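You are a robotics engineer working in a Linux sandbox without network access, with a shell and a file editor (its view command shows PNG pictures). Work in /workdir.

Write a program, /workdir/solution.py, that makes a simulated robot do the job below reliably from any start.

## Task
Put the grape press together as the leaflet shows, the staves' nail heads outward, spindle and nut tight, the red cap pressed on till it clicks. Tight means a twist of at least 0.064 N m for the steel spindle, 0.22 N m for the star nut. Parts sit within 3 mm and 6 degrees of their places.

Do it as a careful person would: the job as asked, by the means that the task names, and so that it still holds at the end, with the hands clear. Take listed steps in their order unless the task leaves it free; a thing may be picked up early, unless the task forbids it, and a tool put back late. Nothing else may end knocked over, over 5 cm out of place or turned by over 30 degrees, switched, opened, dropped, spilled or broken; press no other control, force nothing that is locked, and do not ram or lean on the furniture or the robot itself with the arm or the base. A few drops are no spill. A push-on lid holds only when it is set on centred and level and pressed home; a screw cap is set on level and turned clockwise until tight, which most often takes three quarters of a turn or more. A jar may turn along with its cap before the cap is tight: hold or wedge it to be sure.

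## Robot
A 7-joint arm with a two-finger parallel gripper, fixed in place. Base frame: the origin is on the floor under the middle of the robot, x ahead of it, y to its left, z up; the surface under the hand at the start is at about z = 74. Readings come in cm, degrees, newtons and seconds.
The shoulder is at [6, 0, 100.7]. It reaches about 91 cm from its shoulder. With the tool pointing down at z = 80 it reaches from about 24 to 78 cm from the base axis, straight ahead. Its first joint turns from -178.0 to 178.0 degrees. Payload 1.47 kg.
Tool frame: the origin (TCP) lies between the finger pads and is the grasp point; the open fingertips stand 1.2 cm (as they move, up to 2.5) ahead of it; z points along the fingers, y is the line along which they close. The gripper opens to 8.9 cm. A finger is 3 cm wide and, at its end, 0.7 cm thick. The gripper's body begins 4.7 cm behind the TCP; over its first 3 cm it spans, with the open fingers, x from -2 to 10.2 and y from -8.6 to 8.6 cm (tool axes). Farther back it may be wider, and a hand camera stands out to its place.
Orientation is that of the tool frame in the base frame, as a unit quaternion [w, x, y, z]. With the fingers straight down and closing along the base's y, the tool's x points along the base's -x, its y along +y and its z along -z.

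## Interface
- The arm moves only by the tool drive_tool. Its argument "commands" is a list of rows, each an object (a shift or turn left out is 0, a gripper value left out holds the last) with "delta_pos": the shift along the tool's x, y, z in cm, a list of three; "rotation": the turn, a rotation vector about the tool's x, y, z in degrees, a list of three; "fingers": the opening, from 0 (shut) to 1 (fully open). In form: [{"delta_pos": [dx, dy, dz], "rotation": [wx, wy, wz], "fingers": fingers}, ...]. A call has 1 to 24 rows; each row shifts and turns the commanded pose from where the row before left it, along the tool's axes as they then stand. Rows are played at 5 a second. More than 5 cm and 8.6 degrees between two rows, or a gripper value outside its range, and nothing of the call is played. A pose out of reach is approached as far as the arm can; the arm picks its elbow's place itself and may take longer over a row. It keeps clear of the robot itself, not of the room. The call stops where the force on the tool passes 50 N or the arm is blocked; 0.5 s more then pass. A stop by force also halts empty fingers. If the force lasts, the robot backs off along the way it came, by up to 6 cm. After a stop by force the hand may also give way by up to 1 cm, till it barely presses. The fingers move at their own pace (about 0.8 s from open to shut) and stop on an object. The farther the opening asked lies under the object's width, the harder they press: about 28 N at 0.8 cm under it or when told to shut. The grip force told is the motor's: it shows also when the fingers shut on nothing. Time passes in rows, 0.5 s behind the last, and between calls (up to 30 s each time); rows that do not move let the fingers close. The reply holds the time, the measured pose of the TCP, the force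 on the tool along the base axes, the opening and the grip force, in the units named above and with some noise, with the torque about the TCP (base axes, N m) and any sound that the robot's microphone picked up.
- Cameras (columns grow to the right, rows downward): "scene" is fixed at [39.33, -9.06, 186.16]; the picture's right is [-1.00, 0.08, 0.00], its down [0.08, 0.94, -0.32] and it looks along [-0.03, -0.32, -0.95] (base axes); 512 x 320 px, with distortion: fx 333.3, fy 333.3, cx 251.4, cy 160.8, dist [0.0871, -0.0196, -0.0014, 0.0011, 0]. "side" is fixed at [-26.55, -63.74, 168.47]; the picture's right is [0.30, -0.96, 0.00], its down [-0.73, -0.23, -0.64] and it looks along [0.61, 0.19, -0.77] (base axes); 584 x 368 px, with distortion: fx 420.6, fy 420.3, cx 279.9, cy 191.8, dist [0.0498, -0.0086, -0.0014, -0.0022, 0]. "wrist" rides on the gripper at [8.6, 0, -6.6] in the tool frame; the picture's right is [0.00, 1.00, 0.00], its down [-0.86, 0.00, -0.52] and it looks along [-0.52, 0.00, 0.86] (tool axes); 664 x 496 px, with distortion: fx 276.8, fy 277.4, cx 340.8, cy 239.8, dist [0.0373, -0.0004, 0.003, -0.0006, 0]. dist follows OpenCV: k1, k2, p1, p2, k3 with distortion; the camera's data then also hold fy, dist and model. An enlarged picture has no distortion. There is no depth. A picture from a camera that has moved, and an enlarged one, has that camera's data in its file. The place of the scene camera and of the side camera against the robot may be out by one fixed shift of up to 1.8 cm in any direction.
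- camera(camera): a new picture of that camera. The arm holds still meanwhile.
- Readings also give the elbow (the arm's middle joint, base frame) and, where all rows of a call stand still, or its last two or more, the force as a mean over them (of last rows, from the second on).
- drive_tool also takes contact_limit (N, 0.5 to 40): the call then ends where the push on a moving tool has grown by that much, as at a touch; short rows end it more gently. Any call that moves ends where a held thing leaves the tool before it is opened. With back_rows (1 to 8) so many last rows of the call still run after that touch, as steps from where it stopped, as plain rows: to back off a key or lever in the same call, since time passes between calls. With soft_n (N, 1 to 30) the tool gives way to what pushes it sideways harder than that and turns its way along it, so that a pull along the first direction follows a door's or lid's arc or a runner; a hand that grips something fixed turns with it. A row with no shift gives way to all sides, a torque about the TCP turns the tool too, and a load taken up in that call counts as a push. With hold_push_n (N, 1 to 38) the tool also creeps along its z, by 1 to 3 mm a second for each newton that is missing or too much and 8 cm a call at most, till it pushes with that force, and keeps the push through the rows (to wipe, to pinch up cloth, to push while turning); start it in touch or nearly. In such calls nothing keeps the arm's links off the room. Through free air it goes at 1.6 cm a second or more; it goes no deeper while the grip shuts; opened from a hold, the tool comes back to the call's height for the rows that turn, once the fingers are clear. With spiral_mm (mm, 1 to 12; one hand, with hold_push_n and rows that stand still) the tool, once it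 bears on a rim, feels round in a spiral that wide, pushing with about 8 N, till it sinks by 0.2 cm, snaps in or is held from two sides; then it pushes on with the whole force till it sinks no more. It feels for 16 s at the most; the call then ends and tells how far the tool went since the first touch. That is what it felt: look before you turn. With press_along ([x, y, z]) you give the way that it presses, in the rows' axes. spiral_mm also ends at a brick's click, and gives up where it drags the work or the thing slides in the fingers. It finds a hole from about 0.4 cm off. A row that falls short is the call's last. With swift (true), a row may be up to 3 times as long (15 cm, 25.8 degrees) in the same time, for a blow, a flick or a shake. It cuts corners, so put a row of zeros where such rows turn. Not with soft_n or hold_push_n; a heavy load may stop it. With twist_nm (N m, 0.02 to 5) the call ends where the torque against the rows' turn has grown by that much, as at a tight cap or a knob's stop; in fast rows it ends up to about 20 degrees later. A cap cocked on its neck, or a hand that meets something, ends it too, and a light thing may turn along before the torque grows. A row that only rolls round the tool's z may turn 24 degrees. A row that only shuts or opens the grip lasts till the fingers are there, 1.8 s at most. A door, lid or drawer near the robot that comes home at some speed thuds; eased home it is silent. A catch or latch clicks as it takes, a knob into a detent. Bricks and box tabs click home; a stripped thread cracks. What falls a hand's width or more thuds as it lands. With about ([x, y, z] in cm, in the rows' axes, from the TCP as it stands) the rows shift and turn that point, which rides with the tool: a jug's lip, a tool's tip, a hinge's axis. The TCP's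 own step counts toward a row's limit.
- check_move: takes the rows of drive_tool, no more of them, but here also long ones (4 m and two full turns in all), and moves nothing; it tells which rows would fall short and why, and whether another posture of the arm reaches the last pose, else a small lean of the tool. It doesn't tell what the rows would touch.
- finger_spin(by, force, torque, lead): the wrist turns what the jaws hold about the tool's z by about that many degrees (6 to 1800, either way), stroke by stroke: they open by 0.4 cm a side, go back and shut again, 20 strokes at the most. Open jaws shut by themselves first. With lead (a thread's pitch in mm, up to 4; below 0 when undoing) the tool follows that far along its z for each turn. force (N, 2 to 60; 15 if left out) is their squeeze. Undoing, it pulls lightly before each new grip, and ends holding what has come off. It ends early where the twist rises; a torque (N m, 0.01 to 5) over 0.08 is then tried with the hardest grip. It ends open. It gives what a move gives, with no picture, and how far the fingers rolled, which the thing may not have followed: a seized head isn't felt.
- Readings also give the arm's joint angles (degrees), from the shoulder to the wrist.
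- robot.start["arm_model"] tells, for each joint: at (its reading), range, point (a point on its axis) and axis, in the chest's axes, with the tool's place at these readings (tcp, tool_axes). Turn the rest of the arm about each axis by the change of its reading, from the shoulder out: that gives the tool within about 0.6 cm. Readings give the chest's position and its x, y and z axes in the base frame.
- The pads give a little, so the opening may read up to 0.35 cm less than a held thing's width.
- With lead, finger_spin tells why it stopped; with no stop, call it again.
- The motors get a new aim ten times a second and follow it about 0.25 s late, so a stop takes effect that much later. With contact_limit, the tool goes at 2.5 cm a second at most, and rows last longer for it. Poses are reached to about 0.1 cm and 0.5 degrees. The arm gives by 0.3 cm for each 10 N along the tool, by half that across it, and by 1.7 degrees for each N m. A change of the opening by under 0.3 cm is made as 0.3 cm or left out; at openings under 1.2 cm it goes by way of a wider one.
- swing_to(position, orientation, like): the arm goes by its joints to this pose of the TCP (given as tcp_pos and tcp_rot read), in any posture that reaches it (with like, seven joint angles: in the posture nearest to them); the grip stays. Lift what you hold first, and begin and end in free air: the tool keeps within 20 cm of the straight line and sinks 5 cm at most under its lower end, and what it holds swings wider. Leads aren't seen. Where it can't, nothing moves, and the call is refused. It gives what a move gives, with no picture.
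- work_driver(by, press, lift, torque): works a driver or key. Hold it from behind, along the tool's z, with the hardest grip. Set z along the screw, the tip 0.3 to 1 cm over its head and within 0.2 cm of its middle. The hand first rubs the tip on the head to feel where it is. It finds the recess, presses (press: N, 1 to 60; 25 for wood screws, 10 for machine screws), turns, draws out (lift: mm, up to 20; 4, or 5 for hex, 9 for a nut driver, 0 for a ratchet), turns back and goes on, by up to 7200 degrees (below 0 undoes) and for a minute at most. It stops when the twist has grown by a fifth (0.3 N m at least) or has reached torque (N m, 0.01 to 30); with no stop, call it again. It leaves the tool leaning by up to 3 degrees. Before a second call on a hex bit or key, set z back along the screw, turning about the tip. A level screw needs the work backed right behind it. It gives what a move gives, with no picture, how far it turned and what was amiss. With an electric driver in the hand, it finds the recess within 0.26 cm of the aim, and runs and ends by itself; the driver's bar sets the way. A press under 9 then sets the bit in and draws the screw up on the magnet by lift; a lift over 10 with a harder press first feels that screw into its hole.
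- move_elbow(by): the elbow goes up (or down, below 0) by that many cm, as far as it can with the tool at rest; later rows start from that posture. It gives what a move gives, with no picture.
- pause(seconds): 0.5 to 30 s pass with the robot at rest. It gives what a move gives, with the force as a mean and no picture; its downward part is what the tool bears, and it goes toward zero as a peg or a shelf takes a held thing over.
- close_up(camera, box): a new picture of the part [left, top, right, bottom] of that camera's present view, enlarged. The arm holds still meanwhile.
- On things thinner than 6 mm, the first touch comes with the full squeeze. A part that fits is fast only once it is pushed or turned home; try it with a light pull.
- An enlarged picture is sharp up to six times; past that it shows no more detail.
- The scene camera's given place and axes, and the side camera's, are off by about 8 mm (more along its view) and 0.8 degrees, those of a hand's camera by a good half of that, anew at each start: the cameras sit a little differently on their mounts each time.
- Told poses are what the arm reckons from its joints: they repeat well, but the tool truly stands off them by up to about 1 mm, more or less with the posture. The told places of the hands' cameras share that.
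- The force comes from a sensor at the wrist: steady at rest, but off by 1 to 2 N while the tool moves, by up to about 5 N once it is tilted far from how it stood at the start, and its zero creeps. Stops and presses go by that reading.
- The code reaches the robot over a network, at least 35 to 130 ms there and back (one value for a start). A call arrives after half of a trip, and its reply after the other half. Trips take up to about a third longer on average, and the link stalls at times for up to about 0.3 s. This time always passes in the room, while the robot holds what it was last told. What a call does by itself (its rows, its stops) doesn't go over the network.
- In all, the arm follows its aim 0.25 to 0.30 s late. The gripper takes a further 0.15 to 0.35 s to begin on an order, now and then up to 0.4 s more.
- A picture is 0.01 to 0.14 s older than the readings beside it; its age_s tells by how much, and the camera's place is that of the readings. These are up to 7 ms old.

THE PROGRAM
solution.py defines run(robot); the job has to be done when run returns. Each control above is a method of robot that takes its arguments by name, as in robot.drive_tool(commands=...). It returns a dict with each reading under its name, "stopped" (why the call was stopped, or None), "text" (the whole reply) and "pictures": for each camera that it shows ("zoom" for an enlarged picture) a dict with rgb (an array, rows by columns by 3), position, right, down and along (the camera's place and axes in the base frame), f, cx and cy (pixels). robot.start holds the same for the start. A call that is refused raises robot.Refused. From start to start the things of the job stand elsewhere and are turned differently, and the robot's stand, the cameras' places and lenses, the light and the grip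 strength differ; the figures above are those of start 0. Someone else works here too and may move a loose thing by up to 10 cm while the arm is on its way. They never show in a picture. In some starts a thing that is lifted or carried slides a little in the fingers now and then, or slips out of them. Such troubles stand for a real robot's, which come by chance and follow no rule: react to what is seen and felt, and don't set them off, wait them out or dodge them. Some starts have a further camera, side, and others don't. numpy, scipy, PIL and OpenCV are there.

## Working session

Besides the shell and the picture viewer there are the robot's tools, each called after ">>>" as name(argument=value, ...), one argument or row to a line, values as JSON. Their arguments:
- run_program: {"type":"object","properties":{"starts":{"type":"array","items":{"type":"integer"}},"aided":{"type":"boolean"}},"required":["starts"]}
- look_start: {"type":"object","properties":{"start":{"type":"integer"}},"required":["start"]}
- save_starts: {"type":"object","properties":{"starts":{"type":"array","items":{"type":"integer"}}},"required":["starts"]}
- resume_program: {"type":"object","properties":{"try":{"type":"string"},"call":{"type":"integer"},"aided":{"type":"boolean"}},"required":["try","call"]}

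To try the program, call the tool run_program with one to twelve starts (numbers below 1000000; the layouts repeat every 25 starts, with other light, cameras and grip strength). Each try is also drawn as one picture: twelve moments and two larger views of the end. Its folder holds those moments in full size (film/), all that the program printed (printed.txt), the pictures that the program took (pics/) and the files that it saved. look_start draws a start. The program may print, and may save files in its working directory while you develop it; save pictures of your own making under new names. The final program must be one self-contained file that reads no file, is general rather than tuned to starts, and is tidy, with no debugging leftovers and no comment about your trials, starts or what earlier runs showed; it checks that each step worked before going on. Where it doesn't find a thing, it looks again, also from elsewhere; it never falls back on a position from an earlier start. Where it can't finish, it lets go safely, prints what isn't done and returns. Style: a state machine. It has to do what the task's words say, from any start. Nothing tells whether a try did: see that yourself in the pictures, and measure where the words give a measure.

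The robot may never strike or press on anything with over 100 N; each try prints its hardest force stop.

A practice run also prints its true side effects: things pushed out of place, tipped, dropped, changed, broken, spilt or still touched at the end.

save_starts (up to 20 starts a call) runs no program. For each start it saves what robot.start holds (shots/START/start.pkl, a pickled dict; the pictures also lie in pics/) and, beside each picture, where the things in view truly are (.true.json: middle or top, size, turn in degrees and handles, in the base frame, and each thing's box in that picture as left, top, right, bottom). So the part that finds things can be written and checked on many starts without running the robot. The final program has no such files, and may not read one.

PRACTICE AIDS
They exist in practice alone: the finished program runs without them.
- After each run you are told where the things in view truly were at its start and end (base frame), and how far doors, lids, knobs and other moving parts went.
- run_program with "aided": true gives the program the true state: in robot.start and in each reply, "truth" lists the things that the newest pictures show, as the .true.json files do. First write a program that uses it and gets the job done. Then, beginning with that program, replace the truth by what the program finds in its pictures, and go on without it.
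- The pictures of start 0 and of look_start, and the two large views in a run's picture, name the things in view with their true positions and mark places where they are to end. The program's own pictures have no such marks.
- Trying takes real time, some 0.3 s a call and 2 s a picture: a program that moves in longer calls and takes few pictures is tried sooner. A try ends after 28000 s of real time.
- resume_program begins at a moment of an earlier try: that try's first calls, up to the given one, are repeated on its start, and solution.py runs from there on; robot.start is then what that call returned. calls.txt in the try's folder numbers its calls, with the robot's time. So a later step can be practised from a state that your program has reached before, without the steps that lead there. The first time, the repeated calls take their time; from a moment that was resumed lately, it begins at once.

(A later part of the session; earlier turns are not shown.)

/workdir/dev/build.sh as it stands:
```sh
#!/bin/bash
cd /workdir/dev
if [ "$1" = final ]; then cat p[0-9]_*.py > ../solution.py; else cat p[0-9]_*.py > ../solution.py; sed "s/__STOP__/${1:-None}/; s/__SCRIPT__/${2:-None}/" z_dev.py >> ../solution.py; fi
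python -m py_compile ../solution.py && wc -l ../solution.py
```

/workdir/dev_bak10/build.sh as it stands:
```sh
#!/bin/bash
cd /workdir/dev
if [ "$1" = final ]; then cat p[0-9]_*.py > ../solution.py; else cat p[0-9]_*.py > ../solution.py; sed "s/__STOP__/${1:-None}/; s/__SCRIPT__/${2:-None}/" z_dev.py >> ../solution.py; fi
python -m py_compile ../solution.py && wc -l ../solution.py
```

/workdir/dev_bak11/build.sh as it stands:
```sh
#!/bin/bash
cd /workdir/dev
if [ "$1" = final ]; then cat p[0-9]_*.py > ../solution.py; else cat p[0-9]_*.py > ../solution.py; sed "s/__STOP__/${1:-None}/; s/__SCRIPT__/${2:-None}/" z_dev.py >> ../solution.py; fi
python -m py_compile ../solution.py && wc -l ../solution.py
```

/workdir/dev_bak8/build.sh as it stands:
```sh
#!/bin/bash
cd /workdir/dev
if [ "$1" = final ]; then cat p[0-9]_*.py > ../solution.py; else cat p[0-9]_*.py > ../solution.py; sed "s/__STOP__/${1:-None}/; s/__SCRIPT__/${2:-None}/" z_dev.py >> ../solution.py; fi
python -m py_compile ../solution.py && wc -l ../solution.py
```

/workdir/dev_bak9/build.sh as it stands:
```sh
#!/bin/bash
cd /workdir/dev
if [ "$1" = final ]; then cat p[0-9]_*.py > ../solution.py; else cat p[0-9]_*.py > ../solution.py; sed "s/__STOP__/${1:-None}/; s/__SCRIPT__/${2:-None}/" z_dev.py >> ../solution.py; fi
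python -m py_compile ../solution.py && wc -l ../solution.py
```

```bash
cd /workdir; cat dev/seq.py; ls runs/045_start285 | head; ls runs/045_start285/pics | wc -l; sed -n 466,500p runs/045_start285/log.txt | cut -c1-170; cat dev/p7_eyes.py
```

```text
"""seq.py RUNDIR t0 t1 [every]: montage of wrist pictures between two times of a final-build run"""
import sys,glob,os,cv2,numpy as np,json
d='/workdir/runs/'+sys.argv[1]; t0,t1=float(sys.argv[2]),float(sys.argv[3]); ev=int(sys.argv[4]) if len(sys.argv)>4 else 1
calls=[l.split() for l in open(d+'/calls.txt') if 'camera' in l]
fs=sorted(glob.glob(d+'/pics/*_wrist.png'),key=lambda f:int(os.path.basename(f).split('_')[0]))
fs=fs[len(fs)-len(calls):]
ims=[]
for c,f in list(zip(calls,fs)):
    if t0<=float(c[1])<=t1:
        im=cv2.imread(f); cv2.putText(im,f'{os.path.basename(f)[:-10]} call {c[0]} {c[1]}s',(5,30),0,1.0,(0,255,255),2); ims.append(cv2.resize(im,None,fx=.48,fy=.48,interpolation=cv2.INTER_AREA))
ims=ims[::ev][:30]
while len(ims)%6: ims.append(np.zeros_like(ims[0]))
cv2.imwrite('/workdir/tmp/m.png',np.vstack([np.hstack(ims[k:k+6]) for k in range(0,len(ims),6)]))
print(len(ims))
calls.txt
end.pkl
film
film.png
log.txt
meta.pkl
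pics
printed.txt
solution.py
start.pkl
594
      pic 102 err [0. 0. 0.] q [  11   58   12   69   28  102 -151]
      fit cap r0.25 s1.00 [ 0.01 -0.   -0.  ] [ 0.1  0.2 -0. ]
1175/1886 [6] grasp 
1180/1892 [6] inject 
      INJECT cap [-0.5  4.4 10.4]
      stop None thud [43.1  35.46 87.48] F [-0.2, -0.8, -0.1] M [0.16, 0.07, -0.05] w 3.67
   TROUBLE injected
1185/1899 [6] trace_drop 
      stop None thud, thud [43.08 35.49 90.5 ] F [-0.2, -0.8, -0.2] M [0.17, 0.08, -0.06] w 3.67
      pic 103 err [0. 0. 0.] q [ 37   7   3 123   0  49 -76]
      pic 104 err [0. 0. 0.] q [ 46   8  -3 123   0  50  76]
      fit cap r0.50 s0.09 [0.   0.   0.04] [-0.1  0.   0. ]
      colour 0.00
      colour 0.00
1196/1912 [6] choose 
1196/1912 [6] next_step 
1196/1912 [6] find 
      pic 105 err [0. 0. 0.] q [ 46   8  -1 109   0  64  77]
      pic 106 err [0. 0. 0.] q [ 34   8   8 108  -1  64 -76]
      fit cap r0.70 s0.59 [-0.04 -0.09  0.  ] [ 0.   0.  -0.5]
      fit cap r0.70 s0.32 [ 0.   -0.12  0.  ] [-0. -0.  0.]
      fit cap r0.70 s0.28 [-0.12 -0.1  -0.  ] [-0.  -0.  -0.1]
      fit cap r0.70 s0.39 [0.01 0.2  0.  ] [ 0.  -0.  -0.4]
      fit cap r0.70 s0.56 [-0.22 -0.16 -0.  ] [ 0. -0. -0.]
      out cap 0.99 [46.6 45.8 78.7] [ 0.34  0.92 -0.21] 0.95 [46.3 45.7 78.1] [-0.22  0.9  -0.37]
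1205/1951 [6] choose 
1205/1951 [6] next_step 
1205/1951 [6] examine 
      pic 107 err [0. 0. 0.] q [ 46  29   2  90  -1  61 -46]
      pic 108 err [0. 0. 0.] q [ 58  29 -11  90   6  62  32]
      pic 109 err [0. 0. 0.] q [ 67  35 -23  84  14  65 108]
      fit pan+ r0.25 s0.76 [ 0.03 -0.01 -0.02] [-0.  0. -0.]
      out cap 0.72 [46.4 46.4 79.3] [-0.41  0.9  -0.16] 0.72 [46.4 45.8 79.3] [-0.41 -0.9  -0.16]
1234/2014 [6] choose 
1234/2014 [6] next_step 


# ---------------------------------------------------------------- keeping the world in step with the pictures

ROUND_FAR = ((0, 55), (-28, 55), (28, 55))
ROUND_NEAR = ((22, 40), (-22, 40))
ROUND_WIDE = ((-55, 50), (55, 50))


class Eyes:
    """Moves the wrist camera about, and finds and follows things in its pictures."""

    def __init__(self, arm, world):
        self.arm, self.world, self.tone = arm, world, None

    def travel(self, goal):
        """Goes to a tool pose over everything that is in the way."""
        arm = self.arm
        for again in (False, True):
            stopped = arm.line(*self.world.route(arm.aim, goal, arm.width, arm.load))
            if stopped:
                raise Trouble(f"the arm did not get through ({stopped})")
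            arm.raise_elbow()
            if again or not arm.twisted():
                break
            arm.untwist()

    def look(self):
        return classify(self.arm.picture(), self.tone)

    def overview(self, bearing, stops):
        """Pictures of the table from high up, at bearings and distances round the shoulder."""
        views = []
        for aside, distance in stops:
            self.travel(self.arm.chain.from_polar(bearing + aside, distance, TABLE + 38, 31))
            views.append(self.arm.picture())
        if self.tone is None:
            self.tone = table_tone(views)
        return [classify(view, self.tone) for view in views]

    def inspect(self, point, rolls=(-75, 75), away=13.0):
        """Pictures of a place from several sides."""
        views = []
        for roll in sorted(rolls, key=lambda r: abs(r - self.arm.joints[6])):
            self.travel(self.world.vantage(point, roll, self.arm.width, away))
            views.append(self.look())
        return views

    def covers(self, kind, T, *skip):
        load = self.arm.load
        return self.world.covers(kind, T, *skip) + ([(load[0].mesh, self.arm.tool @ load[1])] if load else [])

    def shape(self, thing):
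        """The kind to search for: the rack is known by the staves that stand in it."""
        if thing is self.world.rack:
            return rack_kind(SLOTS if thing.local is None else [stave.local for stave in self.world.riders(thing)])
        return thing.kind

    def seeds(self, thing, search, near=None):
        """Places on the table where the pictures show a thing's colour and no known thing accounts for it."""
        kind = search.kind
        return [p for p in search.seeds(TABLE + min(apply(kind.rests[0], kind.centre)[2], 4))
                if self.world.on_table(p) > 0.5 and (near is None or np.linalg.norm((p - near)[:2]) < 14)
                and all(np.linalg.norm((p - q)[:2]) > 3 for q in thing.barren)]

    def searcher(self, thing, views):
        others = self.world.known(thing, *self.world.riders(thing))
        return Search(self.shape(thing), views, [(other.kind, other.pose) for other in others])

    def search(self, thing, views, ways=1, near=None):
        """The pose that the pictures bear out best, among the first ways in which the thing can lie, or None."""
        world, search = self.world, self.searcher(thing, views)
        kind, best = search.kind, (0.75, None)
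        found = [f for p in self.seeds(thing, search, near)[:10] for f in search.around(
            (p[0], p[1], world.level(p) if thing in world.parts else TABLE), kind.rests[:ways], 0.7 * kind.radius + 1)]
        for score, T in sorted(found, key=lambda f: -f[0])[:2 + len(kind.rests[:ways])]:
            shown = [view for view, _ in search.best_views(apply(T, kind.centre))]
            covers = self.covers(kind, T, thing, *world.riders(thing))
            T, share = fit_pose(kind.mesh, T, shown, (1, 1, 0.05, 0.1, 0.1, 5), WIDE, covers)
            if score > 0.2 and score + share > best[0]:
                best = score + share, search.spun(T)
        return best[1]

    def make_out(self, thing, search, places):
        """The pose of a part that may lie at any slant near one of the places; None if no pose is borne out."""
        kind, world, random = thing.kind, self.world, np.random.default_rng(0)
        fellows = [other.middle for other in world.known(thing) if other.kind is kind]

        def rate(T, bonus=0.0, sigma=(0.6, 0.6, 0.5, 10, 10, 10)):
            views = [view for view, _ in search.best_views(apply(T, kind.centre))]
            covers = self.covers(kind, T, thing)
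            T, share = fit_pose(kind.mesh, T, views, sigma, (0.9, 0.7) + WIDE + FINE[-1:], covers)
            middle = apply(T, kind.centre)
            barred = world.on_table(middle) < 0.5 or any(np.linalg.norm(middle - p) < 1 for p in fellows)
            sunk = max(world.sunk(apply(T, kind.mesh.V)) - 0.2, 0)
            colour = search.match([T], 0)[0][0]
            marks = nail_score(kind, T, views, covers) + thread_score(kind, T, views, covers)
            return share + 0.4 * colour + 0.15 * marks + bonus - barred - 0.4 * sunk, T

        rated = [] if thing.local is None else [rate(thing.pose, 0.12 if thing.base else 0.0)]
        for p in places:
            for floor in {world.level(p + (x, y, 0)) for x, y in product((-3, 0, 3), repeat=2)}:
                rated += [rate(T) for _, T in search.around((p[0], p[1], floor), kind.rests, 3.0)[:6]]
            rated += [rate(T) for T in search.anyhow(p, 4.5, world.points(thing), 24)]
        middle = shift(*kind.bounds.reshape(3, 2).mean(1))
        for size in (1.0, 1.0, 0.6, 0.4):
            for T in leaders(kind, rated, 3):
                jolts = [nudge(size * random.normal(0, (0.5, 0.5, 0.5, 14, 14, 14))) for _ in range(5)]
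                rated += [rate(T @ middle @ J @ inv(middle)) for J in jolts + [turn(x=180), turn(y=180), turn(z=180)]]
        for T in leaders(kind, rated, 3) + [T for _, T in rated[:1]]:
            resting = search.spun(kind.settled(T, world.level(apply(T, kind.centre))))
            rated += [rate(shift(*aside) @ resting, 0.06, (0.6, 0.6, 0.03, 0.2, 0.2, 10))
                      for aside in [(0, 0), *circle(0.35, 4)]]
        merit, T = max(rated, key=lambda f: f[0], default=(0, None))
        return T if merit > 0.85 else None

    def refit(self, thing, views, sigma, reaches, T=None, frame=None):
        """A thing's pose after fitting it to the pictures, and whether they really show it there."""
        T, kind = thing.pose if T is None else T, thing.kind
        covers = self.covers(kind, T, thing)
        T, share = fit_pose(kind.mesh, T, views, sigma, reaches, covers, frame)
        colour = max(colour_share(kind, T, view, covers) for view in views)
        return T, share if colour > 0.25 or share > 0.7 else 0.0

    def follow(self, base, views, sigma=(0.5, 0.5, 0.03, 0.05, 0.05, 2)):
        """Refits the pan, the rack or the stand with what stands firmly in it. False if it is not there."""
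        riders = [thing for thing in self.world.riders(base) if base is not self.world.pan or thing.kind is SPINDLE]
        mesh = base.kind.mesh.joined([(thing.kind.mesh, thing.local) for thing in riders])
        covers = self.covers(base.kind, base.pose, base, *riders)
        for reaches in (FINE, WIDE + FINE[-1:]):
            T, share = fit_pose(mesh, base.pose, views, sigma, reaches, covers, base.pose)
            if share > (0.62 if reaches is FINE else 0.45):
                base.put(flat(*T[:2, 3], TABLE, yaw_of(T)))
                return True
        return False

    def refresh(self, views, place, *skip):
        """Notes where loose parts near a place have gone, if the pictures show them elsewhere."""
        for thing in self.world.known(*skip):
            if thing in self.world.parts and thing.base is None and np.linalg.norm((thing.middle - place)[:2]) < 22:
                if self.refit(thing, views, (0.3, 0.3, 0.03, 0.2, 0.2, 3), WIDE)[1] < 0.45:
                    T = self.search(thing, views, None, thing.middle)
                    if T is not None:
                        thing.put(T)
                        thing.doubtful = True

    def held(self, view, in_doubt):
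        """Where the load is in the hand, allowing for a slide or a swing between the pads; None if it is not seen."""
        kind, start = self.arm.load[0], view.tool @ self.arm.load[1]
        pads = view.tool @ shift(z=tip(self.arm.width) - 0.6)
        T, share = fit_pose(kind.mesh, start, [view], (0.25, 0.03, 0.1, 0.7, 3, 0.7), FINE, frame=pads)
        if share < (0.55 if in_doubt else 0.35):
            down, best = -pads[2, :3] * (1, 0, 1), share
            for slide, swing in product(np.arange(0, 2.5, 0.45), (0, -10, 10, -22, 22, -35, 35)):
                frame = pads @ turn(y=swing)
                U, other = fit_pose(kind.mesh, frame @ shift(*slide * down) @ inv(pads) @ start, [view],
                                    (0.4, 0.03, 0.3, 1, 6, 1), WIDE + FINE[-1:], frame=frame)
                x, y, z = apply(inv(pads) @ U, kind.dots).T
                gripped = np.abs(y[(np.abs(x) < 1.4) & (z < 0.1)]).max(initial=0) > self.arm.width / 2 - 0.1
                slid = np.linalg.norm((inv(pads) @ U @ inv(start) @ pads)[:3, 3])
                merit = other - 0.12 - 0.1 * slid - 0.002 * abs(swing)
                if gripped and merit > best:
                    T, share, best = U, other, merit
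        return inv(view.tool) @ T if share > 0.25 else None
```

```bash
cd /workdir; sed -n 284,472p dev/p8_job.py
```

```text
    def find(self):
        """Looks for a thing that is not where it was: near that place first, then over the whole table."""
        world, eyes, thing = self.world, self.eyes, self.thing
        self.arm.fingers(FULL_OPENING)
        for near, stops in ((thing.hint, None), (None, ROUND_FAR + ROUND_NEAR), (None, ROUND_WIDE)):
            if stops or near is not None:
                views = eyes.overview(self.bearing, stops) if stops else eyes.inspect(near, away=22)
                T = eyes.search(thing, views, None if thing in world.parts else 1, near)
                if T is None and thing in world.parts:
                    search = eyes.searcher(thing, views)
                    T = eyes.make_out(thing, search, eyes.seeds(thing, search, near)[:3])
                if T is not None:
                    thing.put(T)
                    thing.doubtful, self.lost = thing in world.parts, None
                    return self.choose
        thing.barren = []
        raise Trouble(f"the {thing.kind.name} is not to be seen")

    def examine(self):
        """Makes out from near by how a thing lies."""
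        eyes, thing, place = self.eyes, self.thing, self.thing.middle
        self.arm.fingers(FULL_OPENING)
        views = eyes.inspect(place, np.array([-80, 0, 80]) + (0, 35, -35)[self.setbacks % 3], 11)
        for base in (self.world.rack, self.world.pan):
            if np.linalg.norm((base.middle - place)[:2]) < 18:
                eyes.follow(base, views)
        if thing.failures:
            eyes.refresh(views, place, thing, *self.done)
        thing.put(eyes.make_out(thing, eyes.searcher(thing, views), [place]))
        thing.doubtful, self.examined = False, thing
        if thing.local is None:
            thing.lose(place)
        return self.choose

    def prepare(self):
        """Chooses a grip; if none works both at the thing and at its seat, a place to set it down between."""
        world, thing, seat = self.world, self.thing, self.seat
        grips = thing.kind.grips
        if not seat.places:
            raise Trouble("there is no free place on the table")
        source = Station(world, thing, likes(thing.kind, thing.pose), grips)
        self.plan = choose_grip(source, seat.station(world, thing, grips))
        if self.plan is None and thing is not world.pan:
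            self.seat, self.plan = self.detour(source)
        if self.plan is None:
            others = any(other.kind is thing.kind and not other.failures
                         for other in world.parts if other not in (thing, *self.done))
            if others or thing is world.pan:
                raise Trouble(f"there is no way to grip the {thing.kind.name} yet")
            return self.drag if thing is self.examined else self.examine
        self.place, self.tries = inv(self.seat.frame) @ self.plan.target, 0
        self.arm.heard.clear()
        return self.approach

    def stopovers(self):
        """Seats in which the thing could wait: a free slot of the rack, the stand, or a free place on the table."""
        world, thing, kind = self.world, self.thing, self.thing.kind
        if kind is STAVE:
            P = world.points(thing, world.rack)[:, :2]
            free = [S for S in SLOTS if np.linalg.norm(P - (world.rack.pose @ S)[:2, 3], axis=1).min() > 2]
            for S in sorted(free, key=lambda S: world.chain.distance(world.rack.pose @ S)):
                yield Seat(kind, world.rack, [S, S @ turn(z=180)], 1.25, drop=0.85)
        if kind is SPINDLE:
            yield Seat(kind, world.stand, [shift(z=0.8)], 3.75)
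        for rest in kind.rests[kind is SPINDLE:]:
            for spot in world.free_spots(thing, rest, self.front):
                for k in range(0, len(spot), 3):
                    yield on_table(kind, spot[k:k + 3])

    def first_leg(self, source, stops, breadth):
        """The easiest stopover, with the plan to get there, of those from which the seat is the fewest moves away."""
        world, thing, kind = self.world, self.thing, self.thing.kind
        goals, reached = [(0.0, self.seat.station(world, thing, kind.grips))], set()
        while goals and any(source.best(g) for g in range(len(kind.grips))):
            linked, options = [], []
            for stop in [stop for stop in stops if stop not in reached]:
                links = [(cost + link.cost, link) for cost, goal in goals[:breadth]
                         for link in [choose_grip(stops[stop], goal)] if link]
                if links:
                    cost, link = min(links, key=lambda f: f[0])
                    poses = likes(kind, link.source) + kind.slanted(link.source)
                    linked.append((cost, Station(world, thing, poses, kind.grips)))
                    reached.add(stop)
                    plan = choose_grip(source, linked[-1][1])
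                    if plan:
                        options.append((cost + plan.cost + 2 * (stop.base is None), stop, plan))
            if options:
                return min(options, key=lambda option: option[0])[1:]
            goals = sorted(linked, key=lambda f: f[0])
        return None

    def detour(self, source):
        """A stopover and the plan to get there: on a sure way to the seat, or else anywhere with a grip askew."""
        world, thing, kind = self.world, self.thing, self.thing.kind
        stops = {stop: stop.station(world, thing, kind.grips) for stop in self.stopovers()}
        leg = self.first_leg(source, stops, 4) or self.first_leg(source, stops, 12)
        if leg is None and kind in ANGULAR and len(thing.makeshifts) % 2 == 0:
            loose = Station(world, thing, [thing.pose], loosened(kind.grips))
            for stop in [stop for stop in stops if stop.base is None]:
                plan = choose_grip(loose, Station(world, thing, stops[stop].poses, loose.grips, lean=50))
                if plan:
                    thing.makeshifts.append((thing.middle, np.zeros(3)))
                    return stop, plan
        return leg or (self.seat, None)

    def drag(self):
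        """No grip fits where the thing lies: draws it into the open with the shut fingertips."""
        arm, thing = self.arm, self.thing
        press, way = len(thing.makeshifts) < 2 * PATIENCE and choose_drag(self.world, thing) or (None, np.zeros(3))
        thing.makeshifts.append((thing.middle, way))
        if press is None:
            thing.lose(thing.middle)
            raise Trouble(f"there is no way to get at the {thing.kind.name}")
        arm.fingers(0)
        self.eyes.travel(shift(z=0.8) @ press @ shift(z=-5))
        if not arm.line(shift(z=0.8) @ press, step=0.6, contact_limit=TOUCH):
            arm.settle()
            push = float(np.clip(5 + arm.force[2], 1, 10))
            arm.line(shift(z=-0.7) @ press, step=0.17, contact_limit=TOUCH)
            start = arm.tool
            arm.line(start, shift(*way) @ start, step=0.35, contact_limit=15,
                     hold_push_n=push, press_along=(-start[2, :3]).tolist())
            thing.put(shift(*(arm.tool - start)[:2, 3]) @ thing.pose)
            arm.line(shift(z=max(start[2, 3] - arm.tool[2, 3], 0) + 0.8) @ arm.tool, step=1.0)
        arm.line(arm.aim @ shift(z=-5), step=1.5)
        thing.doubtful = True
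        return self.choose

    # ---- taking a thing

    def approach(self):
        """Hovers over the thing and makes sure of its pose."""
        arm, world, eyes, thing, plan = self.arm, self.world, self.eyes, self.thing, self.plan
        arm.fingers(plan.opening)
        eyes.travel(world.hover(plan.take, plan.opening))
        views, before = [eyes.look()], thing.pose
        base = thing if thing is world.pan else thing.base
        if base and not eyes.follow(base, views):
            self.lost = base
            return self.choose
        if thing is not world.pan:
            sure = base or thing is self.examined
            sigma = (0.15, 0.15, 0.03, 1.5, 1.5, 1.5) if sure else (0.5, 0.5, 0.03, 0.2, 0.2, 4)
            T, share = eyes.refit(thing, views, sigma, FINE if sure else WIDE + FINE[-1:])
            if share < (0.6 if base is world.rack else 0.35):
                thing.hint, thing.doubtful = thing.middle, True
                if base is not world.rack:
                    thing.put(None)
                return self.choose
            thing.put(T, base)
        gap, angle, _ = thing.kind.offset(thing.pose, before)
        if gap > 0.6 or angle > 8:
            return self.choose
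        plan.source = thing.kind.offset(plan.source, thing.pose)[2]
        plan.take = plan.source @ plan.grip
        return self.grasp

    def grasp(self):
        """Goes down gently, shuts the fingers and checks that they hold the right width."""
        arm, world, thing, plan = self.arm, self.world, self.thing, self.plan
        self.eyes.travel(shift(z=max(world.lift(plan.take, plan.opening, world.points()), 2.0)) @ plan.take)
        stopped = arm.line(plan.take, step=0.6, contact_limit=TOUCH)
        if stopped and arm.tool[2, 3] > plan.take[2, 3] + 0.25:
            raise Trouble(f"the fingers met something on their way to the {thing.kind.name}")
        arm.fingers(plan.asked)
        if not plan.least < arm.width < plan.width + 0.35:
            arm.fingers(plan.opening)
            raise Trouble(f"the fingers missed the {thing.kind.name}")
        if thing is world.pan:
            return self.slide
        slip = (inv(arm.tool) @ plan.take)[:3, 3] * (1, 0, 1)
        arm.load = thing.kind, shift(*slip) @ inv(plan.grip)
        source = inv(thing.base.pose) @ plan.source if thing.base else plan.source
        self.origin = Seat(thing.kind, thing.base, [source], 3.75 if thing.base is world.stand else 1.25)
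        thing.put(None)
        self.examined = None
        if arm.line(shift(z=2) @ arm.aim, step=0.7, contact_limit=15):
            raise Trouble(f"the {thing.kind.name} is caught")
        return self.carry

    def slide(self):
        """Draws the press nearer by its rim."""
        arm, pan, plan = self.arm, self.world.pan, self.plan
        start = arm.tool
        arm.line(shift(*plan.leave[:2, 3] - plan.take[:2, 3]) @ arm.aim, step=0.5, contact_limit=38)
        arm.line(arm.tool)
        arm.fingers(plan.release)
        pan.put(shift(*arm.tool[:2, 3] - start[:2, 3]) @ pan.pose)
        arm.line(shift(z=4) @ arm.aim)
```

```bash
cd /workdir/dev && ./build.sh final && cd .. && awk 'length>120' solution.py | wc -l && grep -n -i -E "pickle|open\(|_log|debug|truth" solution.py; md5sum solution.py; cp solution.py final_b.py
```

```text
2404 ../solution.py
0
75e0c19a5a5f7647709e88de34024c67  solution.py
```

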